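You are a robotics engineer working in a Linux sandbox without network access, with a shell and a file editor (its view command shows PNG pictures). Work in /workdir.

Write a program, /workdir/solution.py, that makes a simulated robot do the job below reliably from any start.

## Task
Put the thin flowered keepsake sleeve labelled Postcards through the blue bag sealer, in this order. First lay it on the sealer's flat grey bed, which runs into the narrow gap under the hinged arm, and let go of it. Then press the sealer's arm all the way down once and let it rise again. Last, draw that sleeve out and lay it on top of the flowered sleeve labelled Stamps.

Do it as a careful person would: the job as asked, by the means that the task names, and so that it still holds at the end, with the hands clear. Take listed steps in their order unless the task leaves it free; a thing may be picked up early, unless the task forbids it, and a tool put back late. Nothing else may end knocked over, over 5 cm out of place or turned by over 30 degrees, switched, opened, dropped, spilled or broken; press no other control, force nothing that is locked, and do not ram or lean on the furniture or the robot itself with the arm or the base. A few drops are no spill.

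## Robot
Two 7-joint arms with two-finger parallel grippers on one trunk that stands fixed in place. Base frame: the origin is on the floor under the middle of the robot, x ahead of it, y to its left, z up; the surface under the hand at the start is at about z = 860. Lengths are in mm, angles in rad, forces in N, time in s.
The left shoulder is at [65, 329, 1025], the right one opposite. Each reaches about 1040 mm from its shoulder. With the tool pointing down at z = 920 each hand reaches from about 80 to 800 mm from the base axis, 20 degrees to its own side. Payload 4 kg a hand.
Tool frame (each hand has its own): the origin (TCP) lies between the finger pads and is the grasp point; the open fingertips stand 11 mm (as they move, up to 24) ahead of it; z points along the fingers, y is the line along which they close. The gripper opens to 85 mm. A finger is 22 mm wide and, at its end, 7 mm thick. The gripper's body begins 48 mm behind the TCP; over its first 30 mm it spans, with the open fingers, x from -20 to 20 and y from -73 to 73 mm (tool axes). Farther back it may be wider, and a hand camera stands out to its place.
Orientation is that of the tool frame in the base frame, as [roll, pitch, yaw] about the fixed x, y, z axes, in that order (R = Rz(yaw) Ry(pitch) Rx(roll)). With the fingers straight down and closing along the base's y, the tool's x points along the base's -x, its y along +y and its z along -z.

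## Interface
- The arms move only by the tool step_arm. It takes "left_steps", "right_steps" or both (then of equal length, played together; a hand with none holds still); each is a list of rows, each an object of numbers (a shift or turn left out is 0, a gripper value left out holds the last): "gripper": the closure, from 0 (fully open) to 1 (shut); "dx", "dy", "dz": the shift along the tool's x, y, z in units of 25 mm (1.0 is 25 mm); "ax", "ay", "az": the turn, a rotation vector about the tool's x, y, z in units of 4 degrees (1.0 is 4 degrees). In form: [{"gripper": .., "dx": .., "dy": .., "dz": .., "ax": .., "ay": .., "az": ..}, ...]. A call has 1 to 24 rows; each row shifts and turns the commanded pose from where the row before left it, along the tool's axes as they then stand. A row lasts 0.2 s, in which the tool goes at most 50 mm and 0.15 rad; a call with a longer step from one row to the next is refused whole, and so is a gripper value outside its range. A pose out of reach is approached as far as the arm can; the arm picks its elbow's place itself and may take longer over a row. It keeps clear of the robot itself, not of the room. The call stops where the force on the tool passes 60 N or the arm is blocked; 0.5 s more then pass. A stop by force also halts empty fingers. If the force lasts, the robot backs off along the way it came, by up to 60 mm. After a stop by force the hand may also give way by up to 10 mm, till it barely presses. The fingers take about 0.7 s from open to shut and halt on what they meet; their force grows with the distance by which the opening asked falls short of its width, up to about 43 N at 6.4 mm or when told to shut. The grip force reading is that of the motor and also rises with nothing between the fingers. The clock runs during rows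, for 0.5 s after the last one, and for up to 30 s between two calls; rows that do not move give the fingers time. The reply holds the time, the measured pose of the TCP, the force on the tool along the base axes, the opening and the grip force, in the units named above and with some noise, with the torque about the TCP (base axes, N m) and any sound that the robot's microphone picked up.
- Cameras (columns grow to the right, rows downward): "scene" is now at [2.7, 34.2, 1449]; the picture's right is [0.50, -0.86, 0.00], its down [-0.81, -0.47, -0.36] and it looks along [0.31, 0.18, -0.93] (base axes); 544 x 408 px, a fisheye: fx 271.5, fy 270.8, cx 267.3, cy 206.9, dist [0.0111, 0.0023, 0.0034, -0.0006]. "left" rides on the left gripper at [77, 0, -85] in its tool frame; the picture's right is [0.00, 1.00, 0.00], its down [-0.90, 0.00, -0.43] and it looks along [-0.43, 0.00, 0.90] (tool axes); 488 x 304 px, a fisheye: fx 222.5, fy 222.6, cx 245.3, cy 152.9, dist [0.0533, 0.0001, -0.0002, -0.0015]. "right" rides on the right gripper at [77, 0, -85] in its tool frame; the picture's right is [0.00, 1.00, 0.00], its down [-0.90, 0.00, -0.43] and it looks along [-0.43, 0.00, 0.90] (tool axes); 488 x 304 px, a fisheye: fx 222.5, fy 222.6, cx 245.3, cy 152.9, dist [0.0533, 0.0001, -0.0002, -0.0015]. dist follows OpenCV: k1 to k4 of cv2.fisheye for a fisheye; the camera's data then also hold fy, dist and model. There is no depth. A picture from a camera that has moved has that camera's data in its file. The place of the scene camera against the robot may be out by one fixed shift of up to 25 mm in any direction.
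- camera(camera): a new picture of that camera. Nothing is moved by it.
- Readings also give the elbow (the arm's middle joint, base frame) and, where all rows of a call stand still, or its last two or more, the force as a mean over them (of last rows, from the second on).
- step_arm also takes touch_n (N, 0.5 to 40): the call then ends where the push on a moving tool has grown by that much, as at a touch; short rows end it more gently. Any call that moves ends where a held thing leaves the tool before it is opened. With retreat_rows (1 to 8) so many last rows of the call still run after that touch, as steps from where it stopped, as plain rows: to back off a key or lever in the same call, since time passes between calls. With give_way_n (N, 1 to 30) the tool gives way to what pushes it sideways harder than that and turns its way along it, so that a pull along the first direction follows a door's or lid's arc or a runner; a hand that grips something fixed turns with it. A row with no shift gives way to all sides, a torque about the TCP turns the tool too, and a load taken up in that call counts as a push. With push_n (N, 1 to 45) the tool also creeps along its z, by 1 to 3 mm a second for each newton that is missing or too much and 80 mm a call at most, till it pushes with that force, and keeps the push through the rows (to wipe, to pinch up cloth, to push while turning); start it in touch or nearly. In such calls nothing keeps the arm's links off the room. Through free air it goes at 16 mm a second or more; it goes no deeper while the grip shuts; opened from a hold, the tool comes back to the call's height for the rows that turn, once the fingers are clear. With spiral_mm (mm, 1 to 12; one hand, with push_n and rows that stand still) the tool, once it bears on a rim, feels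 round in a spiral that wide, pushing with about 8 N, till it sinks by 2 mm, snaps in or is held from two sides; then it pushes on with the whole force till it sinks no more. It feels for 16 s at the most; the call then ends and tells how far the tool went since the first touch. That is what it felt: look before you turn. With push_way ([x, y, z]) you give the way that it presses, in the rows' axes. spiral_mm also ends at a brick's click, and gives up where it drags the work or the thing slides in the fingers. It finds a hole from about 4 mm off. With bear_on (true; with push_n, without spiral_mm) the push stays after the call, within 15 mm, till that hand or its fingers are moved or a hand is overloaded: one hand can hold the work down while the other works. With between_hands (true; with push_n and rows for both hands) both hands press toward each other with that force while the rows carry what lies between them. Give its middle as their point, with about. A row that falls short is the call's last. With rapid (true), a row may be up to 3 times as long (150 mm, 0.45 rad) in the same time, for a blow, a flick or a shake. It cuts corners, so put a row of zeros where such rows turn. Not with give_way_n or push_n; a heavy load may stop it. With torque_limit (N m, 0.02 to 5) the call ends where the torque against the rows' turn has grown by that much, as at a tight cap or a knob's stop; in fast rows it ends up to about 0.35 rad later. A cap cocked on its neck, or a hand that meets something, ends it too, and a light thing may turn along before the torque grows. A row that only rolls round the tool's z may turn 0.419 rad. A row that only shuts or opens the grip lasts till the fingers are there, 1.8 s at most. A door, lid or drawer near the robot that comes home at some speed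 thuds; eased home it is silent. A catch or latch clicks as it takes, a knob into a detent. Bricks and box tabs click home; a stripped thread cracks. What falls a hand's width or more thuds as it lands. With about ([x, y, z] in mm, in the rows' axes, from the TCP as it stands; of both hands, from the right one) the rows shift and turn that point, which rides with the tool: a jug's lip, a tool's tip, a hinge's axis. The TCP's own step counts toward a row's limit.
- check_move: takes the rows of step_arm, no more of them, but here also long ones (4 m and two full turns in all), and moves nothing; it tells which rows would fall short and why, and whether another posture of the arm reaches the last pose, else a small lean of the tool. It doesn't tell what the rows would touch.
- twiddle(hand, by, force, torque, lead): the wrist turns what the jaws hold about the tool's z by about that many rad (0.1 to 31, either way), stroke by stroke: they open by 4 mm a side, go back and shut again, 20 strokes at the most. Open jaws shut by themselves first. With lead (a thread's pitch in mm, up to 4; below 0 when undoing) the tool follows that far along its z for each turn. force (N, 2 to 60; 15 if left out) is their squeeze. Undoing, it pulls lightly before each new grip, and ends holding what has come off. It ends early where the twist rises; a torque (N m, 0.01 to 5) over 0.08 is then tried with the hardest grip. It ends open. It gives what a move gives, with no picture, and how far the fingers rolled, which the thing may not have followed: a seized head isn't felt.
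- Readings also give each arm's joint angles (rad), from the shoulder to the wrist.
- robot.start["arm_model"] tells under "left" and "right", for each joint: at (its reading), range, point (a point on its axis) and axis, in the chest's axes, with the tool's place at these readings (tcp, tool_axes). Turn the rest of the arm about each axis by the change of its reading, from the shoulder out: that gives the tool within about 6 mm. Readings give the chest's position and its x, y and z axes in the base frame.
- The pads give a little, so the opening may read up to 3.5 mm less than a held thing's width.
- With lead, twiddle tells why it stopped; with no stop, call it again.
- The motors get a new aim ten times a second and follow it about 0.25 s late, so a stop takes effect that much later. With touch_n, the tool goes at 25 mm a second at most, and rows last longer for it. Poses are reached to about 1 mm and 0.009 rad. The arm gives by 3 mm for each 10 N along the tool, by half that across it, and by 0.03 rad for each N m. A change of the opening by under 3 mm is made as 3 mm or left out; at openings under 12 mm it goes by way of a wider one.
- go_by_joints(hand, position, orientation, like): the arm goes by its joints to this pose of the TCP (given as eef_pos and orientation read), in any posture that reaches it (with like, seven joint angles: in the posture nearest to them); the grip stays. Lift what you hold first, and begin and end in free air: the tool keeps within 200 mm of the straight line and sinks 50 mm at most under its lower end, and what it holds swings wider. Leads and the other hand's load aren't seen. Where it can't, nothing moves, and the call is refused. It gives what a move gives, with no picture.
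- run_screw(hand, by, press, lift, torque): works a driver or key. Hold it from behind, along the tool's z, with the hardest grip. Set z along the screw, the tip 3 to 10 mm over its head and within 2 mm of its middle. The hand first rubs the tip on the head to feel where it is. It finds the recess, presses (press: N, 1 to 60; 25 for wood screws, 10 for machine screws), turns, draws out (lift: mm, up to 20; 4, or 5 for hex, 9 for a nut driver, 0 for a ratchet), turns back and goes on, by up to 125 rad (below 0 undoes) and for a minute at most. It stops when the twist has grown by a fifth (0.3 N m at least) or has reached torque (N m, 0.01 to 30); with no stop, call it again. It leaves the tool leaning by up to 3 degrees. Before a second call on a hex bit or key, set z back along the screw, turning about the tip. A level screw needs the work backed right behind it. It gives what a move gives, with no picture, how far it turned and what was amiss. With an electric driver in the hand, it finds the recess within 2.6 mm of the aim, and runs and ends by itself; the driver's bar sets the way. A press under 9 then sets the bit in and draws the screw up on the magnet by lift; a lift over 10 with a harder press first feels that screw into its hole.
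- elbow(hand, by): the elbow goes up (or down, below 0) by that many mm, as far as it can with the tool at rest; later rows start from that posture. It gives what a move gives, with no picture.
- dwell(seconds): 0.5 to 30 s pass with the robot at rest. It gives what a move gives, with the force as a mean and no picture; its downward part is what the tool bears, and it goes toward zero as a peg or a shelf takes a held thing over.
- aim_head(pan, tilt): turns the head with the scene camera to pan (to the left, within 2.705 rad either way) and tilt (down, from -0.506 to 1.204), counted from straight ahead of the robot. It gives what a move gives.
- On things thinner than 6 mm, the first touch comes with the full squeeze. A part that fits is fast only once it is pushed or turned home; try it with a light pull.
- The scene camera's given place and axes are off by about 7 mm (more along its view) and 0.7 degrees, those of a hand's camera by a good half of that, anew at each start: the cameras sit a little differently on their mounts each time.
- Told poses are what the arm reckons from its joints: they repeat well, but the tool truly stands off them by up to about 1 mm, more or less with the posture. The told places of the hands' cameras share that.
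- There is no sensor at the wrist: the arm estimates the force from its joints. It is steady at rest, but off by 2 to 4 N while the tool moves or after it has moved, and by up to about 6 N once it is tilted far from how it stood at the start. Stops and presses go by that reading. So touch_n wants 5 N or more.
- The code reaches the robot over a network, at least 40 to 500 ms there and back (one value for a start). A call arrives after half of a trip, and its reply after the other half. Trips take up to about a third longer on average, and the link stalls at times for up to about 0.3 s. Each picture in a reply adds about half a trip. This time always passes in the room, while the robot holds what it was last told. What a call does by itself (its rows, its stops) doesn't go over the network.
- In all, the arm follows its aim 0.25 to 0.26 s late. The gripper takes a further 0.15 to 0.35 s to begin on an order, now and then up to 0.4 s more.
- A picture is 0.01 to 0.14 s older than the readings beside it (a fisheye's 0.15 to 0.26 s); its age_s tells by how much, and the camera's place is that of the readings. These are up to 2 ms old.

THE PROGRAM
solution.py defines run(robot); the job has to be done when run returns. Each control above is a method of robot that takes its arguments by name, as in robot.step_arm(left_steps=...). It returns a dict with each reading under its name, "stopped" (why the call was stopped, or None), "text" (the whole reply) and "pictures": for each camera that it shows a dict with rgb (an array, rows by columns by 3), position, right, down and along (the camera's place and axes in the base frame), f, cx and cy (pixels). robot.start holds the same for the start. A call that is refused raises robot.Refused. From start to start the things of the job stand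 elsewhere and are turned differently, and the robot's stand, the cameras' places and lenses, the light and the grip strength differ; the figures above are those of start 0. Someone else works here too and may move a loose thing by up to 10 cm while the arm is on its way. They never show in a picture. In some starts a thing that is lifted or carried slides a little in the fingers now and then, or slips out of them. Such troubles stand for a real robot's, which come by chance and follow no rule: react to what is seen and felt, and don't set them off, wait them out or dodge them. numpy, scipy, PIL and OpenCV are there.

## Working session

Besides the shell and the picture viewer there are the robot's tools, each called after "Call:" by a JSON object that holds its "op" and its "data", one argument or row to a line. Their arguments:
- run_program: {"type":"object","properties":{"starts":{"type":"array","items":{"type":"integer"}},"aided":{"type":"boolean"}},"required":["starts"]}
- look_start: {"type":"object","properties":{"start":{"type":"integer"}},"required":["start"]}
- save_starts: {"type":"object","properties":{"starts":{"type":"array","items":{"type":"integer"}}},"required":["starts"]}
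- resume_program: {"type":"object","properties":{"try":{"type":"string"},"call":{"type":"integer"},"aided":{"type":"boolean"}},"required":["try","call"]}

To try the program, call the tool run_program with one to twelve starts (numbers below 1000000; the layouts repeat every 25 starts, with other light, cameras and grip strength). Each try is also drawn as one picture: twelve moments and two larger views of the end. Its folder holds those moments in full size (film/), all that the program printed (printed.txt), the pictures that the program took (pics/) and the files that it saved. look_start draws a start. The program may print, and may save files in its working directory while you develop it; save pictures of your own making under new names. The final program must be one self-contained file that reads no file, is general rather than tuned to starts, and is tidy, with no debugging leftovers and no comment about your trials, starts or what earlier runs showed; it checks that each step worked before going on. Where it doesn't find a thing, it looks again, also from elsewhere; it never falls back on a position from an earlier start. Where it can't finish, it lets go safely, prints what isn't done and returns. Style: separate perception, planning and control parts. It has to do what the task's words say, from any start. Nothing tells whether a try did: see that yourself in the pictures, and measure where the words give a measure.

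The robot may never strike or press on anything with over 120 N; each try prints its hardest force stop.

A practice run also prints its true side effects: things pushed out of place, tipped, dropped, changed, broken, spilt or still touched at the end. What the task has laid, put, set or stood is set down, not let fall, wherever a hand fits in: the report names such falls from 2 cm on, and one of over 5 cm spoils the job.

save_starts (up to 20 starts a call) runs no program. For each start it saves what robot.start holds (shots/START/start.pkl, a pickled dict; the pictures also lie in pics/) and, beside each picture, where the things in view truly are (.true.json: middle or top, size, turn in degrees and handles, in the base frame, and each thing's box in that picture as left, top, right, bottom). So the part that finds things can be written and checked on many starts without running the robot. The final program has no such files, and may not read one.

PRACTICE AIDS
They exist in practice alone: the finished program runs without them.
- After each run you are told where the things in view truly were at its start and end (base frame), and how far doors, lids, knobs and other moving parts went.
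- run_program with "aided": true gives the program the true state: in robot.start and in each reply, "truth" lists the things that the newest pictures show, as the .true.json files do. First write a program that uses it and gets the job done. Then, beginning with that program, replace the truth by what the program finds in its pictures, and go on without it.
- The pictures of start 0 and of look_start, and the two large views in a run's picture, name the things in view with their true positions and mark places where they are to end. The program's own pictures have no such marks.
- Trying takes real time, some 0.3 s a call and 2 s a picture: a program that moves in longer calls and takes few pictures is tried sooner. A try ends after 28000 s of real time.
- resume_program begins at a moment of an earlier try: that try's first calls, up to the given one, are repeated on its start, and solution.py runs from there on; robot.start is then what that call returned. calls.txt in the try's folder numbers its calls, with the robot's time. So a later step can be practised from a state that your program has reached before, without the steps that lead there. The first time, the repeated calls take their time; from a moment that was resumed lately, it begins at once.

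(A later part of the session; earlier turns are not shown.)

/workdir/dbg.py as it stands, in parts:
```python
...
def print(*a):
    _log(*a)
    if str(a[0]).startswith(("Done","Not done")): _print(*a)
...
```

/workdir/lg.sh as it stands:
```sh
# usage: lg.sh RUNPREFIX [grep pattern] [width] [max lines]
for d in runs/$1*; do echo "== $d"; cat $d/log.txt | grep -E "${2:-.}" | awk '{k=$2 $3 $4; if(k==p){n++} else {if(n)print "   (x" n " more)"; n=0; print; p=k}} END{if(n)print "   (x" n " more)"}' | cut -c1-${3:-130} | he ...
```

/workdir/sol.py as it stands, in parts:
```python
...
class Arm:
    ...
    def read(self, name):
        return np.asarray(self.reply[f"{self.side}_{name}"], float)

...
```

View /workdir/runs/041_start86/film.png

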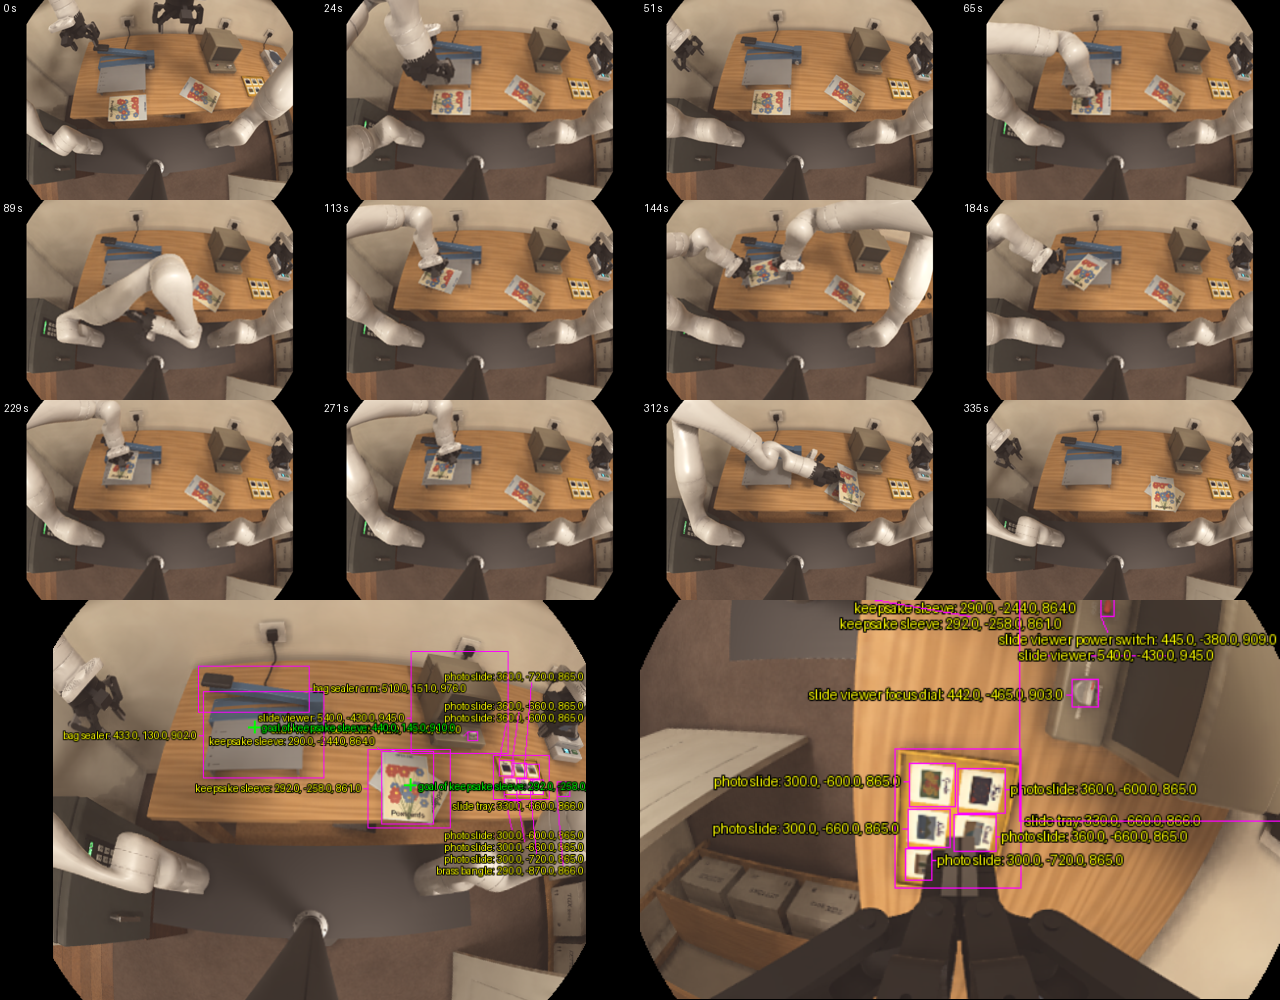

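```bash
cd /workdir; sh lg.sh 041_start86 'press|TRUE' 140 40 | tail -12
```

```text
== runs/041_start86
236#177 >> press 
257#196 press ok True
```

Call:
{"op": "run_program", "data": {
  "starts": [87,88,89,90,91,92,93,94,95,96,97,98]
}}

```text
start 87: the program ran to its end; ended at 407 s after 254 calls; force stops 0; side effects: none; picture: runs/042_start87/film.png
truly, at the start (base frame, mm): keepsake sleeve middle [240.0, 168.0, 861.0], turned -180.0 degrees; bag sealer bed top [440.0, 195.0, 910.0], turned 90.0 degrees; bag sealer arm middle [510.0, 201.0, 976.0], turned to -0.0 degrees (shut 0.0, open 16.0); keepsake sleeve middle [359.0, -125.0, 861.0], turned -112.0 degrees; bag sealer timer dial middle [456.0, 45.0, 884.0], turned to 0.0 degrees (shut 0.0, open 120.0); bag sealer middle [432.0, 180.0, 902.0], turned -90.0 degrees; slide viewer power switch middle [445.0, -330.0, 909.0], turned to -0.0 degrees (shut 0.0, open 40.0); bag sealer cord middle [689.0, 187.0, 875.0]; bag sealer plug middle [788.0, 180.0, 970.0], turned -90.0 degrees; slide viewer middle [540.0, -380.0, 945.0], turned -90.0 degrees
truly, at the end (base frame, mm): keepsake sleeve middle [362.0, -120.0, 864.0], turned -111.0 degrees; bag sealer bed top [440.0, 195.0, 910.0], turned 90.0 degrees; bag sealer arm middle [510.0, 201.0, 976.0], turned to -0.0 degrees (shut 0.0, open 16.0); keepsake sleeve middle [359.0, -125.0, 861.0], turned -112.0 degrees; photo slide middle [300.0, -550.0, 865.0], turned -90.0 degrees; photo slide middle [360.0, -550.0, 865.0], turned -90.0 degrees; slide tray middle [330.0, -610.0, 866.0], turned 90.0 degrees; photo slide middle [300.0, -610.0, 865.0], turned -90.0 degrees; photo slide middle [360.0, -610.0, 865.0], turned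 -90.0 degrees; slide viewer focus dial middle [442.0, -415.0, 903.0], turned to 0.0 degrees (shut 0.0, open 180.0); photo slide middle [300.0, -670.0, 865.0], turned -90.0 degrees; photo slide middle [360.0, -670.0, 865.0], turned -90.0 degrees; slide viewer power switch middle [445.0, -330.0, 909.0], turned to -0.0 degrees (shut 0.0, open 40.0); slide viewer middle [540.0, -380.0, 945.0], turned -90.0 degrees; brass bangle middle [290.0, -820.0, 866.0], turned 90.0 degrees; bag sealer middle [432.0, 180.0, 902.0], turned -90.0 degrees
truly, parts that move: bag sealer arm turns from 0 (shut) to 16 (open) degrees: -0 at the start, -0 to 14.7 on the way, -0 at the end; bag sealer timer dial turns from 0 (shut) to 120 (open) degrees: 0 at the start, 0 to 0 on the way, 0 at the end; slide viewer power switch turns from 0 (shut) to 40 (open) degrees: -0 at the start, -0 to -0 on the way, -0 at the end; slide viewer focus dial turns from 0 (shut) to 180 (open) degrees: 0 at the start, 0 to 0 on the way, 0 at the end
Done.

start 88: the program ran to its end; ended at 382 s after 270 calls; force stops 0; side effects: none; picture: runs/042_start88/film.png
truly, at the start (base frame, mm): keepsake sleeve middle [240.0, 167.0, 861.0], turned -180.0 degrees; bag sealer bed top [440.0, 195.0, 910.0], turned 90.0 degrees; bag sealer arm middle [510.0, 201.0, 976.0], turned to -0.0 degrees (shut 0.0, open 16.0); keepsake sleeve middle [464.0, -111.0, 861.0], turned -14.0 degrees; bag sealer timer dial middle [456.0, 45.0, 884.0], turned to 0.0 degrees (shut 0.0, open 120.0); bag sealer middle [432.0, 180.0, 902.0], turned -90.0 degrees; slide viewer power switch middle [445.0, -330.0, 909.0], turned to -0.0 degrees (shut 0.0, open 40.0); small carton middle [670.0, -20.0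, 1560.0], turned -89.0 degrees; bag sealer plug middle [788.0, 180.0, 970.0], turned -90.0 degrees; bag sealer cord middle [689.0, 186.0, 875.0]; slide viewer middle [540.0, -380.0, 945.0], turned -90.0 degrees
truly, at the end (base frame, mm): keepsake sleeve middle [455.0, -107.0, 864.0], turned -15.0 degrees; bag sealer bed top [440.0, 195.0, 910.0], turned 90.0 degrees; bag sealer arm middle [510.0, 201.0, 976.0], turned to -0.0 degrees (shut 0.0, open 16.0); keepsake sleeve middle [464.0, -111.0, 861.0], turned -14.0 degrees; photo slide middle [300.0, -550.0, 865.0], turned -90.0 degrees; photo slide middle [360.0, -550.0, 865.0], turned -90.0 degrees; photo slide middle [300.0, -610.0, 865.0], turned -90.0 degrees; slide tray middle [330.0, -610.0, 866.0], turned 90.0 degrees; photo slide middle [360.0, -610.0, 865.0], turned -90.0 degrees; slide viewer focus dial middle [442.0, -415.0, 903.0], turned to 0.0 degrees (shut 0.0, open 180.0); photo slide middle [300.0, -670.0, 865.0], turned -90.0 degrees; photo slide middle [360.0, -670.0, 865.0], turned -90.0 degrees; slide viewer power switch middle [445.0, -330.0, 909.0], turned to -0.0 degrees (shut 0.0, open 40.0); slide viewer middle [540.0, -380.0, 945.0], turned -90.0 degrees; bag sealer middle [433.0, 180.0, 902.0], turned -90.0 degrees; brass bangle middle [290.0, -820.0, 866.0], turned 90.0 degrees
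truly, parts that move: bag sealer arm turns from 0 (shut) to 16 (open) degrees: -0 at the start, -0 to 14.6 on the way, -0 at the end; bag sealer timer dial turns from 0 (shut) to 120 (open) degrees: 0 at the start, 0 to 0 on the way, 0 at the end; slide viewer power switch turns from 0 (shut) to 40 (open) degrees: -0 at the start, -0 to -0 on the way, -0 at the end; slide viewer focus dial turns from 0 (shut) to 180 (open) degrees: 0 at the start, 0 to 0 on the way, 0 at the end
Done.

start 89: the program ran to its end; ended at 293 s after 226 calls; force stops 0; side effects: none; picture: runs/042_start89/film.png
truly, at the start (base frame, mm): keepsake sleeve middle [190.0, 167.0, 861.0], turned -180.0 degrees; bag sealer bed top [390.0, 195.0, 910.0], turned 90.0 degrees; bag sealer arm middle [460.0, 201.0, 976.0], turned to -0.0 degrees (shut 0.0, open 16.0); keepsake sleeve middle [399.0, -153.0, 861.0], turned 69.0 degrees; bag sealer timer dial middle [406.0, 45.0, 884.0], turned to 0.0 degrees (shut 0.0, open 120.0); slide viewer power switch middle [395.0, -330.0, 909.0], turned to -0.0 degrees (shut 0.0, open 40.0); bag sealer middle [382.0, 180.0, 902.0], turned -90.0 degrees; slide viewer middle [490.0, -380.0, 945.0], turned -90.0 degrees; slide viewer focus dial middle [392.0, -415.0, 903.0], turned to 0.0 degrees (shut 0.0, open 180.0)
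truly, at the end (base frame, mm): keepsake sleeve middle [400.0, -156.0, 864.0], turned -85.0 degrees; bag sealer bed top [390.0, 195.0, 910.0], turned 90.0 degrees; bag sealer arm middle [460.0, 201.0, 976.0], turned to -0.0 degrees (shut 0.0, open 16.0); keepsake sleeve middle [399.0, -153.0, 861.0], turned 69.0 degrees; photo slide middle [310.0, -550.0, 865.0], turned -90.0 degrees; slide viewer focus dial middle [392.0, -415.0, 903.0], turned to 0.0 degrees (shut 0.0, open 180.0); photo slide middle [310.0, -610.0, 865.0], turned -90.0 degrees; photo slide middle [250.0, -550.0, 865.0], turned -90.0 degrees; slide tray middle [280.0, -610.0, 866.0], turned 90.0 degrees; photo slide middle [250.0, -610.0, 865.0], turned -90.0 degrees; photo slide middle [310.0, -670.0, 865.0], turned -90.0 degrees; photo slide middle [250.0, -670.0, 865.0], turned -90.0 degrees; slide viewer middle [490.0, -380.0, 945.0], turned -90.0 degrees; slide viewer power switch middle [395.0, -330.0, 909.0], turned to -0.0 degrees (shut 0.0, open 40.0); bag sealer middle [383.0, 180.0, 902.0], turned -90.0 degrees; brass bangle middle [240.0, -820.0, 866.0], turned 90.0 degrees
truly, parts that move: bag sealer arm turns from 0 (shut) to 16 (open) degrees: -0 at the start, -0 to 14.6 on the way, -0 at the end; bag sealer timer dial turns from 0 (shut) to 120 (open) degrees: 0 at the start, 0 to 0 on the way, 0 at the end; slide viewer power switch turns from 0 (shut) to 40 (open) degrees: -0 at the start, -0 to -0 on the way, -0 at the end; slide viewer focus dial turns from 0 (shut) to 180 (open) degrees: 0 at the start, 0 to 0 on the way, 0 at the end
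Done.

start 90: the program ran to its end; ended at 389 s after 254 calls; force stops 0; side effects: none; picture: runs/042_start90/film.png
truly, at the start (base frame, mm): keepsake sleeve middle [305.0, 132.0, 861.0], turned -5.0 degrees; bag sealer bed top [490.0, 145.0, 910.0], turned 90.0 degrees; bag sealer arm middle [560.0, 151.0, 976.0], turned to -0.0 degrees (shut 0.0, open 16.0); keepsake sleeve middle [535.0, -143.0, 861.0], turned 78.0 degrees; bag sealer timer dial middle [506.0, -5.0, 884.0], turned to 0.0 degrees (shut 0.0, open 120.0); bag sealer middle [482.0, 130.0, 902.0], turned -90.0 degrees; slide viewer power switch middle [495.0, -380.0, 909.0], turned to -0.0 degrees (shut 0.0, open 40.0)
truly, at the end (base frame, mm): keepsake sleeve middle [524.0, -142.0, 864.0], turned 10.0 degrees; bag sealer bed top [490.0, 145.0, 910.0], turned 90.0 degrees; bag sealer arm middle [560.0, 151.0, 976.0], turned to -0.0 degrees (shut 0.0, open 16.0); keepsake sleeve middle [535.0, -143.0, 861.0], turned 78.0 degrees; photo slide middle [350.0, -600.0, 865.0], turned -90.0 degrees; photo slide middle [410.0, -600.0, 865.0], turned -90.0 degrees; slide viewer focus dial middle [492.0, -465.0, 903.0], turned to 0.0 degrees (shut 0.0, open 180.0); photo slide middle [350.0, -660.0, 865.0], turned -90.0 degrees; slide tray middle [380.0, -660.0, 866.0], turned 90.0 degrees; photo slide middle [410.0, -660.0, 865.0], turned -90.0 degrees; photo slide middle [350.0, -720.0, 865.0], turned -90.0 degrees; slide viewer power switch middle [495.0, -380.0, 909.0], turned to -0.0 degrees (shut 0.0, open 40.0); photo slide middle [410.0, -720.0, 865.0], turned -90.0 degrees; slide viewer middle [590.0, -430.0, 945.0], turned -90.0 degrees; brass bangle middle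 [340.0, -870.0, 866.0], turned 90.0 degrees; bag sealer middle [483.0, 130.0, 902.0], turned -90.0 degrees
truly, parts that move: bag sealer arm turns from 0 (shut) to 16 (open) degrees: -0 at the start, -0 to 14.7 on the way, -0 at the end; bag sealer timer dial turns from 0 (shut) to 120 (open) degrees: 0 at the start, 0 to 0 on the way, 0 at the end; slide viewer power switch turns from 0 (shut) to 40 (open) degrees: -0 at the start, -0 to -0 on the way, -0 at the end; slide viewer focus dial turns from 0 (shut) to 180 (open) degrees: 0 at the start, 0 to 0 on the way, 0 at the end
Done.

start 91: the program ran to its end; ended at 407 s after 248 calls; force stops 0; side effects: none; picture: runs/042_start91/film.png
truly, at the start (base frame, mm): keepsake sleeve middle [246.0, 160.0, 861.0], turned -173.0 degrees; bag sealer bed top [440.0, 145.0, 910.0], turned 90.0 degrees; bag sealer arm middle [510.0, 151.0, 976.0], turned to -0.0 degrees (shut 0.0, open 16.0); keepsake sleeve middle [295.0, -198.0, 861.0], turned -154.0 degrees; bag sealer middle [432.0, 130.0, 902.0], turned -90.0 degrees; bag sealer timer dial middle [456.0, -5.0, 884.0], turned to 0.0 degrees (shut 0.0, open 120.0); slide viewer power switch middle [445.0, -380.0, 909.0], turned to -0.0 degrees (shut 0.0, open 40.0); bag sealer cord middle [689.0, 137.0, 875.0]; bag sealer plug middle [788.0, 130.0, 970.0], turned -90.0 degrees; slide viewer middle [540.0, -430.0, 945.0], turned -90.0 degrees; slide viewer focus dial middle [442.0, -465.0, 903.0], turned to 0.0 degrees (shut 0.0, open 180.0)
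truly, at the end (base frame, mm): keepsake sleeve middle [291.0, -192.0, 864.0], turned -120.0 degrees; bag sealer bed top [440.0, 145.0, 910.0], turned 90.0 degrees; bag sealer arm middle [510.0, 151.0, 976.0], turned to -0.0 degrees (shut 0.0, open 16.0); keepsake sleeve middle [295.0, -198.0, 861.0], turned -154.0 degrees; slide viewer focus dial middle [442.0, -465.0, 903.0], turned to 0.0 degrees (shut 0.0, open 180.0); photo slide middle [360.0, -600.0, 865.0], turned -90.0 degrees; photo slide middle [300.0, -600.0, 865.0], turned -90.0 degrees; slide tray middle [330.0, -660.0, 866.0], turned 90.0 degrees; photo slide middle [360.0, -660.0, 865.0], turned -90.0 degrees; photo slide middle [300.0, -660.0, 865.0], turned -90.0 degrees; slide viewer power switch middle [445.0, -380.0, 909.0], turned to -0.0 degrees (shut 0.0, open 40.0); photo slide middle [360.0, -720.0, 865.0], turned -90.0 degrees; photo slide middle [300.0, -720.0, 865.0], turned -90.0 degrees; slide viewer middle [540.0, -430.0, 945.0], turned -90.0 degrees; bag sealer middle [432.0, 130.0, 902.0], turned -90.0 degrees; brass bangle middle [290.0, -870.0, 866.0], turned 90.0 degrees
truly, parts that move: bag sealer arm turns from 0 (shut) to 16 (open) degrees: -0 at the start, -0 to 14.7 on the way, -0 at the end; bag sealer timer dial turns from 0 (shut) to 120 (open) degrees: 0 at the start, 0 to 0 on the way, 0 at the end; slide viewer power switch turns from 0 (shut) to 40 (open) degrees: -0 at the start, -0 to -0 on the way, -0 at the end; slide viewer focus dial turns from 0 (shut) to 180 (open) degrees: 0 at the start, 0 to 0 on the way, 0 at the end
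Done.

start 92: the program ran to its end; ended at 475 s after 352 calls; force stops 0; side effects: none; picture: runs/042_start92/film.png
truly, at the start (base frame, mm): keepsake sleeve middle [190.0, 117.0, 861.0], turned -180.0 degrees; bag sealer bed top [390.0, 145.0, 910.0], turned 90.0 degrees; bag sealer arm middle [460.0, 151.0, 976.0], turned to -0.0 degrees (shut 0.0, open 16.0); keepsake sleeve middle [280.0, -270.0, 861.0], turned 175.0 degrees; bag sealer timer dial middle [406.0, -5.0, 884.0], turned to 0.0 degrees (shut 0.0, open 120.0); slide viewer power switch middle [395.0, -380.0, 909.0], turned to -0.0 degrees (shut 0.0, open 40.0); bag sealer middle [382.0, 130.0, 902.0], turned -90.0 degrees; slide viewer middle [490.0, -430.0, 945.0], turned -90.0 degrees; slide viewer focus dial middle [392.0, -465.0, 903.0], turned to 0.0 degrees (shut 0.0, open 180.0); bag sealer cord middle [639.0, 136.0, 875.0]; bag sealer plug middle [738.0, 130.0, 970.0], turned -90.0 degrees; small carton middle [620.0, 200.0, 1560.0], turned -91.0 degrees
truly, at the end (base frame, mm): keepsake sleeve middle [292.0, -270.0, 864.0], turned -21.0 degrees; bag sealer bed top [390.0, 145.0, 910.0], turned 90.0 degrees; bag sealer arm middle [460.0, 151.0, 976.0], turned to -0.0 degrees (shut 0.0, open 16.0); keepsake sleeve middle [280.0, -270.0, 861.0], turned 175.0 degrees; slide viewer focus dial middle [392.0, -465.0, 903.0], turned to 0.0 degrees (shut 0.0, open 180.0); photo slide middle [310.0, -600.0, 865.0], turned -90.0 degrees; photo slide middle [250.0, -600.0, 865.0], turned -90.0 degrees; slide viewer power switch middle [395.0, -380.0, 909.0], turned to -0.0 degrees (shut 0.0, open 40.0); slide viewer middle [490.0, -430.0, 945.0], turned -90.0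 degrees; photo slide middle [310.0, -660.0, 865.0], turned -90.0 degrees; slide tray middle [280.0, -660.0, 866.0], turned 90.0 degrees; photo slide middle [250.0, -660.0, 865.0], turned -90.0 degrees; photo slide middle [310.0, -720.0, 865.0], turned -90.0 degrees; photo slide middle [250.0, -720.0, 865.0], turned -90.0 degrees; bag sealer middle [383.0, 130.0, 902.0], turned -90.0 degrees; brass bangle middle [240.0, -870.0, 866.0], turned 90.0 degrees
truly, parts that move: bag sealer arm turns from 0 (shut) to 16 (open) degrees: -0 at the start, -0 to 14.6 on the way, -0 at the end; bag sealer timer dial turns from 0 (shut) to 120 (open) degrees: 0 at the start, 0 to 0 on the way, 0 at the end; slide viewer power switch turns from 0 (shut) to 40 (open) degrees: -0 at the start, -0 to -0 on the way, -0 at the end; slide viewer focus dial turns from 0 (shut) to 180 (open) degrees: 0 at the start, 0 to 0 on the way, 0 at the end
Done.

start 93: the program ran to its end; ended at 352 s after 251 calls; force stops 0; side effects: none; picture: runs/042_start93/film.png
truly, at the start (base frame, mm): keepsake sleeve middle [190.0, 167.0, 861.0], turned -180.0 degrees; bag sealer bed top [390.0, 195.0, 910.0], turned 90.0 degrees; bag sealer arm middle [460.0, 201.0, 976.0], turned to -0.0 degrees (shut 0.0, open 16.0); keepsake sleeve middle [258.0, -125.0, 861.0], turned 141.0 degrees; bag sealer timer dial middle [406.0, 45.0, 884.0], turned to 0.0 degrees (shut 0.0, open 120.0); bag sealer middle [382.0, 180.0, 902.0], turned -90.0 degrees; slide viewer power switch middle [395.0, -330.0, 909.0], turned to -0.0 degrees (shut 0.0, open 40.0); bag sealer cord middle [639.0, 186.0, 875.0]; bag sealer plug middle [738.0, 180.0, 970.0], turned -90.0 degrees; slide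 viewer middle [490.0, -380.0, 945.0], turned -90.0 degrees; slide viewer focus dial middle [392.0, -415.0, 903.0], turned to 0.0 degrees (shut 0.0, open 180.0)
truly, at the end (base frame, mm): keepsake sleeve middle [256.0, -125.0, 864.0], turned -100.0 degrees; bag sealer bed top [390.0, 195.0, 910.0], turned 90.0 degrees; bag sealer arm middle [460.0, 201.0, 976.0], turned to -0.0 degrees (shut 0.0, open 16.0); keepsake sleeve middle [258.0, -125.0, 861.0], turned 141.0 degrees; photo slide middle [310.0, -550.0, 865.0], turned -90.0 degrees; slide viewer focus dial middle [392.0, -415.0, 903.0], turned to 0.0 degrees (shut 0.0, open 180.0); photo slide middle [310.0, -610.0, 865.0], turned -90.0 degrees; photo slide middle [250.0, -550.0, 865.0], turned -90.0 degrees; slide tray middle [280.0, -610.0, 866.0], turned 90.0 degrees; photo slide middle [250.0, -610.0, 865.0], turned -90.0 degrees; photo slide middle [310.0, -670.0, 865.0], turned -90.0 degrees; photo slide middle [250.0, -670.0, 865.0], turned -90.0 degrees; slide viewer middle [490.0, -380.0, 945.0], turned -90.0 degrees; slide viewer power switch middle [395.0, -330.0, 909.0], turned to -0.0 degrees (shut 0.0, open 40.0); bag sealer middle [383.0, 180.0, 902.0], turned -90.0 degrees; brass bangle middle [240.0, -820.0, 866.0], turned 90.0 degrees
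truly, parts that move: bag sealer arm turns from 0 (shut) to 16 (open) degrees: -0 at the start, -0 to 14.7 on the way, -0 at the end; bag sealer timer dial turns from 0 (shut) to 120 (open) degrees: 0 at the start, 0 to 0 on the way, 0 at the end; slide viewer power switch turns from 0 (shut) to 40 (open) degrees: -0 at the start, -0 to -0 on the way, -0 at the end; slide viewer focus dial turns from 0 (shut) to 180 (open) degrees: 0 at the start, 0 to 0 on the way, 0 at the end; ultrasonic cleaner lid turns from 0 (shut) to 100 (open) degrees: -0 at the start, -0 to -0 on the way, -0 at the end
Done.

start 94: the program ran to its end; ended at 338 s after 246 calls; force stops 0; side effects: none; picture: runs/042_start94/film.png
truly, at the start (base frame, mm): keepsake sleeve middle [244.0, 224.0, 861.0], turned 5.0 degrees; bag sealer bed top [440.0, 145.0, 910.0], turned 90.0 degrees; bag sealer arm middle [510.0, 151.0, 976.0], turned to -0.0 degrees (shut 0.0, open 16.0); keepsake sleeve middle [430.0, -195.0, 861.0], turned 137.0 degrees; bag sealer timer dial middle [456.0, -5.0, 884.0], turned to 0.0 degrees (shut 0.0, open 120.0); bag sealer middle [432.0, 130.0, 902.0], turned -90.0 degrees; slide viewer power switch middle [445.0, -380.0, 909.0], turned to -0.0 degrees (shut 0.0, open 40.0); bag sealer cord middle [689.0, 137.0, 875.0]; bag sealer plug middle [788.0, 130.0, 970.0], turned -90.0 degrees; slide viewer middle [540.0, -430.0, 945.0], turned -90.0 degrees
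truly, at the end (base frame, mm): keepsake sleeve middle [426.0, -192.0, 864.0], turned -25.0 degrees; bag sealer bed top [440.0, 145.0, 910.0], turned 90.0 degrees; bag sealer arm middle [510.0, 151.0, 976.0], turned to -0.0 degrees (shut 0.0, open 16.0); keepsake sleeve middle [430.0, -195.0, 861.0], turned 137.0 degrees; slide viewer focus dial middle [442.0, -465.0, 903.0], turned to 0.0 degrees (shut 0.0, open 180.0); photo slide middle [300.0, -600.0, 865.0], turned -90.0 degrees; photo slide middle [360.0, -600.0, 865.0], turned -90.0 degrees; photo slide middle [300.0, -660.0, 865.0], turned -90.0 degrees; slide tray middle [330.0, -660.0, 866.0], turned 90.0 degrees; photo slide middle [360.0, -660.0, 865.0], turned -90.0 degrees; slide viewer power switch middle [445.0, -380.0, 909.0], turned to -0.0 degrees (shut 0.0, open 40.0); photo slide middle [300.0, -720.0, 865.0], turned -90.0 degrees; photo slide middle [360.0, -720.0, 865.0], turned -90.0 degrees; slide viewer middle [540.0, -430.0, 945.0], turned -90.0 degrees; bag sealer middle [432.0, 130.0, 902.0], turned -90.0 degrees; brass bangle middle [290.0, -870.0, 866.0], turned 90.0 degrees
truly, parts that move: bag sealer arm turns from 0 (shut) to 16 (open) degrees: -0 at the start, -0 to 14.7 on the way, -0 at the end; bag sealer timer dial turns from 0 (shut) to 120 (open) degrees: 0 at the start, 0 to 0 on the way, 0 at the end; slide viewer power switch turns from 0 (shut) to 40 (open) degrees: -0 at the start, -0 to -0 on the way, -0 at the end; slide viewer focus dial turns from 0 (shut) to 180 (open) degrees: 0 at the start, 0 to 0 on the way, 0 at the end
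Done.

start 95: the program ran to its end; ended at 441 s after 262 calls; force stops 0; side effects: none; picture: runs/042_start95/film.png
truly, at the start (base frame, mm): keepsake sleeve middle [242.0, 157.0, 861.0], turned -179.0 degrees; bag sealer bed top [440.0, 145.0, 910.0], turned 90.0 degrees; bag sealer arm middle [510.0, 151.0, 976.0], turned to -0.0 degrees (shut 0.0, open 16.0); keepsake sleeve middle [401.0, -197.0, 861.0], turned 86.0 degrees; bag sealer timer dial middle [456.0, -5.0, 884.0], turned to 0.0 degrees (shut 0.0, open 120.0); bag sealer middle [432.0, 130.0, 902.0], turned -90.0 degrees; slide viewer power switch middle [445.0, -380.0, 909.0], turned to -0.0 degrees (shut 0.0, open 40.0)
truly, at the end (base frame, mm): keepsake sleeve middle [402.0, -193.0, 864.0], turned -95.0 degrees; bag sealer bed top [440.0, 145.0, 910.0], turned 90.0 degrees; bag sealer arm middle [510.0, 151.0, 976.0], turned to -0.0 degrees (shut 0.0, open 16.0); keepsake sleeve middle [401.0, -197.0, 861.0], turned 86.0 degrees; slide viewer focus dial middle [442.0, -465.0, 903.0], turned to 0.0 degrees (shut 0.0, open 180.0); photo slide middle [300.0, -600.0, 865.0], turned -90.0 degrees; photo slide middle [360.0, -600.0, 865.0], turned -90.0 degrees; photo slide middle [300.0, -660.0, 865.0], turned -90.0 degrees; slide tray middle [330.0, -660.0, 866.0], turned 90.0 degrees; photo slide middle [360.0, -660.0, 865.0], turned -90.0 degrees; slide viewer power switch middle [445.0, -380.0, 909.0], turned to -0.0 degrees (shut 0.0, open 40.0); photo slide middle [300.0, -720.0, 865.0], turned -90.0 degrees; photo slide middle [360.0, -720.0, 865.0], turned -90.0 degrees; slide viewer middle [540.0, -430.0, 945.0], turned -90.0 degrees; bag sealer middle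 [433.0, 130.0, 902.0], turned -90.0 degrees; brass bangle middle [290.0, -870.0, 866.0], turned 90.0 degrees
truly, parts that move: bag sealer arm turns from 0 (shut) to 16 (open) degrees: -0 at the start, -0 to 14.6 on the way, -0 at the end; bag sealer timer dial turns from 0 (shut) to 120 (open) degrees: 0 at the start, 0 to 0 on the way, 0 at the end; slide viewer power switch turns from 0 (shut) to 40 (open) degrees: -0 at the start, -0 to -0 on the way, -0 at the end; slide viewer focus dial turns from 0 (shut) to 180 (open) degrees: 0 at the start, 0 to 0 on the way, 0 at the end
Done.

start 96: the program ran to its end; ended at 462 s after 297 calls; force stops 0; side effects: none; picture: runs/042_start96/film.png
truly, at the start (base frame, mm): keepsake sleeve middle [190.0, 117.0, 861.0], turned -180.0 degrees; bag sealer bed top [390.0, 145.0, 910.0], turned 90.0 degrees; bag sealer arm middle [460.0, 151.0, 976.0], turned to -0.0 degrees (shut 0.0, open 16.0); keepsake sleeve middle [416.0, -195.0, 861.0], turned 174.0 degrees; bag sealer timer dial middle [406.0, -5.0, 884.0], turned to 0.0 degrees (shut 0.0, open 120.0); bag sealer middle [382.0, 130.0, 902.0], turned -90.0 degrees; slide viewer power switch middle [395.0, -380.0, 909.0], turned to -0.0 degrees (shut 0.0, open 40.0); slide viewer middle [490.0, -430.0, 945.0], turned -90.0 degrees; small carton middle [620.0, 200.0, 1560.0], turned -91.0 degrees; slide viewer focus dial middle [392.0, -465.0, 903.0], turned to 0.0 degrees (shut 0.0, open 180.0)
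truly, at the end (base frame, mm): keepsake sleeve middle [404.0, -192.0, 864.0], turned -6.0 degrees; bag sealer bed top [390.0, 145.0, 910.0], turned 90.0 degrees; bag sealer arm middle [460.0, 151.0, 976.0], turned to -0.0 degrees (shut 0.0, open 16.0); keepsake sleeve middle [416.0, -195.0, 861.0], turned 174.0 degrees; slide viewer focus dial middle [392.0, -465.0, 903.0], turned to 0.0 degrees (shut 0.0, open 180.0); photo slide middle [310.0, -600.0, 865.0], turned -90.0 degrees; photo slide middle [250.0, -600.0, 865.0], turned -90.0 degrees; slide viewer power switch middle [395.0, -380.0, 909.0], turned to -0.0 degrees (shut 0.0, open 40.0); slide viewer middle [490.0, -430.0, 945.0], turned -90.0 degrees; photo slide middle [310.0, -660.0, 865.0], turned -90.0 degrees; slide tray middle [280.0, -660.0, 866.0], turned 90.0 degrees; photo slide middle [250.0, -660.0, 865.0], turned -90.0 degrees; photo slide middle [310.0, -720.0, 865.0], turned -90.0 degrees; photo slide middle [250.0, -720.0, 865.0], turned -90.0 degrees; bag sealer middle [383.0, 130.0, 902.0], turned -90.0 degrees; brass bangle middle [240.0, -870.0, 866.0], turned 90.0 degrees
truly, parts that move: bag sealer arm turns from 0 (shut) to 16 (open) degrees: -0 at the start, -0 to 14.6 on the way, -0 at the end; bag sealer timer dial turns from 0 (shut) to 120 (open) degrees: 0 at the start, 0 to 0 on the way, 0 at the end; slide viewer power switch turns from 0 (shut) to 40 (open) degrees: -0 at the start, -0 to -0 on the way, -0 at the end; slide viewer focus dial turns from 0 (shut) to 180 (open) degrees: 0 at the start, 0 to 0 on the way, 0 at the end
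Done.

start 97: the program ran to its end; ended at 353 s after 280 calls; force stops 0; side effects: none; picture: runs/042_start97/film.png
truly, at the start (base frame, mm): keepsake sleeve middle [207.0, 144.0, 861.0], turned -173.0 degrees; bag sealer bed top [390.0, 145.0, 910.0], turned 90.0 degrees; bag sealer arm middle [460.0, 151.0, 976.0], turned to -0.0 degrees (shut 0.0, open 16.0); keepsake sleeve middle [264.0, -251.0, 861.0], turned 11.0 degrees; bag sealer timer dial middle [406.0, -5.0, 884.0], turned to 0.0 degrees (shut 0.0, open 120.0); slide viewer power switch middle [395.0, -380.0, 909.0], turned to -0.0 degrees (shut 0.0, open 40.0); bag sealer middle [382.0, 130.0, 902.0], turned -90.0 degrees; slide viewer middle [490.0, -430.0, 945.0], turned -90.0 degrees; slide viewer focus dial middle [392.0, -465.0, 903.0], turned to 0.0 degrees (shut 0.0, open 180.0); bag sealer plug middle [738.0, 130.0, 970.0], turned -90.0 degrees; bag sealer cord middle [639.0, 136.0, 875.0]
truly, at the end (base frame, mm): keepsake sleeve middle [265.0, -252.0, 864.0], turned -120.0 degrees; bag sealer bed top [390.0, 145.0, 910.0], turned 90.0 degrees; bag sealer arm middle [460.0, 151.0, 976.0], turned to -0.0 degrees (shut 0.0, open 16.0); keepsake sleeve middle [264.0, -251.0, 861.0], turned 11.0 degrees; slide viewer focus dial middle [392.0, -465.0, 903.0], turned to 0.0 degrees (shut 0.0, open 180.0); photo slide middle [310.0, -600.0, 865.0], turned -90.0 degrees; photo slide middle [250.0, -600.0, 865.0], turned -90.0 degrees; slide viewer power switch middle [395.0, -380.0, 909.0], turned to -0.0 degrees (shut 0.0, open 40.0); slide viewer middle [490.0, -430.0, 945.0], turned -90.0 degrees; photo slide middle [310.0, -660.0, 865.0], turned -90.0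 degrees; slide tray middle [280.0, -660.0, 866.0], turned 90.0 degrees; photo slide middle [250.0, -660.0, 865.0], turned -90.0 degrees; photo slide middle [310.0, -720.0, 865.0], turned -90.0 degrees; photo slide middle [250.0, -720.0, 865.0], turned -90.0 degrees; bag sealer middle [383.0, 130.0, 902.0], turned -90.0 degrees; brass bangle middle [240.0, -870.0, 866.0], turned 90.0 degrees
truly, parts that move: bag sealer arm turns from 0 (shut) to 16 (open) degrees: -0 at the start, -0 to 14.7 on the way, -0 at the end; bag sealer timer dial turns from 0 (shut) to 120 (open) degrees: 0 at the start, 0 to 0 on the way, 0 at the end; slide viewer power switch turns from 0 (shut) to 40 (open) degrees: -0 at the start, -0 to -0 on the way, -0 at the end; slide viewer focus dial turns from 0 (shut) to 180 (open) degrees: 0 at the start, 0 to 0 on the way, 0 at the end
Done.

start 98: the program ran to its end; ended at 371 s after 278 calls; force stops 0; side effects: none; picture: runs/042_start98/film.png
truly, at the start (base frame, mm): keepsake sleeve middle [190.0, 118.0, 861.0], turned -180.0 degrees; bag sealer bed top [390.0, 145.0, 910.0], turned 90.0 degrees; bag sealer arm middle [460.0, 151.0, 976.0], turned to -0.0 degrees (shut 0.0, open 16.0); keepsake sleeve middle [248.0, -177.0, 861.0], turned -164.0 degrees; bag sealer timer dial middle [406.0, -5.0, 884.0], turned to 0.0 degrees (shut 0.0, open 120.0); bag sealer middle [382.0, 130.0, 902.0], turned -90.0 degrees; slide viewer power switch middle [395.0, -380.0, 909.0], turned to -0.0 degrees (shut 0.0, open 40.0); bag sealer cord middle [639.0, 137.0, 875.0]; slide viewer middle [490.0, -430.0, 945.0], turned -90.0 degrees; bag sealer plug middle [738.0, 130.0, 970.0], turned -90.0 degrees
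truly, at the end (base frame, mm): keepsake sleeve middle [246.0, -175.0, 864.0], turned -121.0 degrees; bag sealer bed top [390.0, 145.0, 910.0], turned 90.0 degrees; bag sealer arm middle [460.0, 151.0, 976.0], turned to -0.0 degrees (shut 0.0, open 16.0); keepsake sleeve middle [248.0, -177.0, 861.0], turned -164.0 degrees; slide viewer focus dial middle [392.0, -465.0, 903.0], turned to 0.0 degrees (shut 0.0, open 180.0); photo slide middle [310.0, -600.0, 865.0], turned -90.0 degrees; slide viewer power switch middle [395.0, -380.0, 909.0], turned to -0.0 degrees (shut 0.0, open 40.0); photo slide middle [250.0, -600.0, 865.0], turned -90.0 degrees; slide viewer middle [490.0, -430.0, 945.0], turned -90.0 degrees; photo slide middle [310.0, -660.0, 865.0], turned -90.0 degrees; slide tray middle [280.0, -660.0, 866.0], turned 90.0 degrees; photo slide middle [250.0, -660.0, 865.0], turned -90.0 degrees; photo slide middle [310.0, -720.0, 865.0], turned -90.0 degrees; photo slide middle [250.0, -720.0, 865.0], turned -90.0 degrees; bag sealer middle [382.0, 130.0, 902.0], turned -90.0 degrees; brass bangle middle [240.0, -870.0, 866.0], turned 90.0 degrees
truly, parts that move: bag sealer arm turns from 0 (shut) to 16 (open) degrees: -0 at the start, -0 to 14.6 on the way, -0 at the end; bag sealer timer dial turns from 0 (shut) to 120 (open) degrees: 0 at the start, 0 to 0 on the way, 0 at the end; slide viewer power switch turns from 0 (shut) to 40 (open) degrees: -0 at the start, -0 to -0 on the way, -0 at the end; slide viewer focus dial turns from 0 (shut) to 180 (open) degrees: 0 at the start, 0 to 0 on the way, 0 at the end
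Done.
```

```bash
cd /workdir; grep -E 'Trouble|While|STOPPED|REFUSED|HEARD|LOW|SHORT' runs/042*/log.txt | cut -c1-150; echo; grep -h "still" runs/042*/log.txt | awk '{print $NF}' | sort -n | head -12 | tr '\n' ' '; echo; cat runs/042_start92/log.txt | grep -vE "find sealer|still" | cut -c1-90 | sed -n 8,60p
```

```text
runs/042_start88/log.txt:112#85 Trouble: the sleeve isn't where it was.
runs/042_start88/log.txt:304#237 REFUSED go_by_joints it found no way there; nothing moved
runs/042_start90/log.txt:123#84 Trouble: the sleeve isn't where it was.
runs/042_start92/log.txt:141#108 Trouble: the sleeve isn't where it was.
runs/042_start94/log.txt:111#85 Trouble: the sleeve isn't where it was.
runs/042_start96/log.txt:150#105 Trouble: the sleeve isn't where it was.
runs/042_start97/log.txt:269#219 Trouble: the sleeve isn't where it was.
runs/042_start98/log.txt:112#86 Trouble: the sleeve isn't where it was.

0.00 0.00 0.00 0.00 0.00 0.00 0.00 0.38 0.38 0.39 0.41 0.42 
50#42 observe (189,117,863 y-90) sealer (458,143,910 y-0)
50#42 >> slide [180. 220.]
72#60 measure_sealer (459,142,910 y-0)
72#60 observe (179,218,863 y-91) sealer (458,142,910 y-0)
72#60 >> carry_to_bed [ 74. -50.] h79
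88#69 pinch w 2.9 q [1.3, 1.2, -0.4, 1.7, 0.3, 1.9, 1.4]
91#72 in_hand None expected (179,218,940 y-90 t6)
105#81 observe (304,207,913 y-110) sealer (458,144,910 y-0)
105#81 >> slide [330. 144.]
121#95 observe (330,144,913 y-110) sealer (458,143,910 y-0)
121#95 >> turn 109
141#108 Trouble: the sleeve isn't where it was.
154#116 observe (379,122,913 y-109) sealer (459,143,910 y-0)
154#116 >> slide [331. 144.]
168#129 observe (332,142,913 y-109) sealer (459,143,910 y-0)
168#129 >> turn 109
199#151 observe (345,152,913 y-78) sealer (459,143,910 y-0)
199#151 >> turn 78
228#169   swing [-0.8, -0.0, -0.1, 1.5, -0.0, 1.6, 2.4]
234#176 observe (352,155,913 y-39) sealer (459,143,910 y-0)
234#176 >> slide [331. 144.]
247#189 observe (331,144,913 y-39) sealer (459,142,910 y-0)
247#189 >> turn 38
279#211 observe (346,157,913 y-13) sealer (459,142,910 y-0)
279#211 >> slide [331. 143.]
293#224 observe (332,144,913 y-13) sealer (459,142,910 y-0)
293#224 >> turn 12
323#246 observe (338,150,913 y-5) sealer (459,143,910 y-0)
323#246 >> slide [387. 167.]
337#259 observe (383,165,913 y-5) sealer (458,142,910 y-1)
339#263 observe (383,165,913 y-5) sealer (458,142,910 y-1)
339#263 >> press 
360#282 press ok True
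364#287 handle 0.998
367#291 observe (383,165,913 y-5) sealer (458,142,910 y-1)
367#291 >> slide [307. 248.]
382#304 observe (310,245,913 y-5) sealer (458,144,910 y-1)
382#304 >> slide [307. 249.]
394#317 observe (308,248,913 y-5) sealer (458,145,910 y-0)
396#319 find stamps (283,-268,863 y-94)
396#319 stamps_moved False (283,-268,863 y-94)
396#319 >> carry_to_stamps 
418#322   swing [-0.5, -0.1, 0.0, 1.7, 2.8, -1.8, -2.6]
431#331 pinch w 2.9 q [-0.8, 0.9, -0.0, 2.0, 2.5, -1.6, -1.7]
446#337 in_hand None expected (278,-266,947 y69 t42)
447#339 find stamps None
447#339 find stamps (281,-270,863 y-95)
447#339 stamps_moved False (283,-268,863 y-94)
450#341 >> follow LAY h-20 t44 q [1.6, 0.7, -0.0, 1.6, -2.0, -0.9, -0.4]
471#346   swing [-0.4, -0.1, 0.1, 1.6, 0.0, 1.7, 2.4]
473#350 search ('Postcards',) ['(297,-269,863 y70)']
473#350 observe (297,-269,863 y70) sealer (458,145,910 y-0)
474#352 find stamps None
```

```bash
cd /workdir; for d in runs/041_start77 runs/042_start97; do grep -A7 ">> press" $d/log.txt | cut -c1-100; grep -A3 Trouble $d/log.txt | cut -c1-100; echo; done
python - <<'E'
import ast,re,collections
src=open("sol.py").read(); t=ast.parse(src)
defs=[]
for n in ast.walk(t):
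    if isinstance(n,(ast.FunctionDef,ast.ClassDef)): defs.append(n.name)
    if isinstance(n,(ast.Import,ast.ImportFrom)): defs+= [a.asname or a.name for a in n.names]
for body in [t.body]+[n.body for n in t.body if isinstance(n,ast.ClassDef)]:
    for n in body:
        if isinstance(n,ast.Assign):
            for x in ast.walk(n.targets[0]):
                if isinstance(x,ast.Name): defs.append(x.id)
c=collections.Counter(re.findall(r"\w+",src))
print("unused:",[d for d in defs if c[d]<2 and not d.startswith("__")])
for f in ast.walk(t):
    if isinstance(f,ast.FunctionDef):
        st={x.id for x in ast.walk(f) if isinstance(x,ast.Name) and isinstance(x.ctx,ast.Store)}|{a.arg for a in f.args.args}
        ld={x.id for x in ast.walk(f) if isinstance(x,ast.Name) and isinstance(x.ctx,ast.Load)}
        u=st-ld-{"_","self","cls"}
        if u: print(f.name,u)
E
grep -n "#" sol.py | grep -v "^[0-9]*:# ---" | grep -vE "^[0-9]+: +[.rbo:#=]+$" | cut -c1-150; head -8 src/prints.py | cut -c1-110
```

```text
266#175 >> press 
273#183 still left [0.8, 1.4, 0.1] -0.1 0.97
289#192 press ok True
294#197 handle 0.999
297#201 find sealer (458,142,910 y-1)
297#201 observe (383,166,913 y-3) sealer (458,142,910 y-1)
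297#201 >> slide [307. 247.]
306#208 still left [22.9, 12.8, -34.6] 2.4 0.00
306#208 Trouble: the sleeve isn't where it was.
313#214 find sealer (457,141,910 y-1)
313#214 observe (360,115,913 y-4) sealer (458,142,910 y-1)
313#214 >> slide [307. 247.]

236#185 >> press 
242#193 still left [0.6, 0.6, 0.1] 0.0 0.96
256#203 press ok True
260#208 handle 0.999
262#212 find sealer (459,143,910 y-1)
262#212 observe (385,166,913 y-1) sealer (459,143,910 y-1)
262#212 >> slide [308. 247.]
269#219 still left [51.3, 41.8, -62.9] 0.5 0.00
269#219 Trouble: the sleeve isn't where it was.
277#229 find sealer (460,143,910 y-0)
277#229 observe (379,101,913 y-1) sealer (459,143,910 y-0)
277#229 >> slide [308. 247.]

unused: ['shifted']
desk_grasps {'scene'}
23:# Known shapes
29:# Sleeve frame: origin in its middle, x toward the open end.
34:# Sealer frame: origin on the sealing strip, level with the middle of the bed,
35:# x from the bed toward the arm. Boxes are (x0, x1, y0, y1, height over the desk).
42:PIVOT = np.array([-155.0, DESK_Z + 75.0])  # y and z
43:HANDLE = np.array([263.0, 20.0])  # top of the handle from the pivot, with the arm down
46:# Gripper, along the tool's z from the TCP.
52:# What is printed on the sleeves, in cells of about 4 mm; the label is on the left.
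55:    ":": (150, 134, 109), "#": (112, 96, 80), "=": (168, 168, 162),
130:# Geometry
133:# A sleeve that rests on both desk and bed is tilted by more than this, with its middle higher than this.
249:# Perception
254:# What a fit may change, out of the shifts along and the turns about a face's x, y and z.
306:    WINDOW = 3.0  # cells over which looks are compared
440:    CLEAR, FAIR, FAINT = 0.45, 0.3, 0.2  # scores of a thing that is well seen, half hidden and mostly hidden
511:# Planning
514:TRAVEL_Z = 1110.0  # at this height the hand passes over all that stands on the desk
516:INSET = 13.0  # how far inside the sleeve's edge the TCP pinches it
518:# Places of the sleeve's middle in the sealer's frame. Seated, its open end lies across the
519:# strip; it keeps away from the hinge, where the arm would meet it before being down.
1001:# Control
1020:    SWING_PLACES = ((290.0, 1160.0), (260.0, 1130.0), (320.0, 1130.0), (260.0, 1190.0))  # x and z
1027:        self.high_x = 430.0  # beyond this, a shelf may hang over a raised wrist
1189:# The job
1196:    LEFT_SIDE = -40.0  # the left hand works on what lies at a greater y
1203:        self.doubted = None  # the sleeve's place that a close look last failed to confirm
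1204:        self.before_press = None  # a view of the handle, kept once it has been pressed
1206:    # Looking
1305:    # Moves
1484:    # Stages
PRINTS = {
    POSTCARDS: """
        ================================================
        =.....................................==========
        =..............................:r:::..==========
        =.............::.............:rrrrrr:.==========
        =...........:rrr:::..........rrrrrrrrr==========
        =.:###.....rrrrrrrr:.bb......rrrrrrorr==========
```

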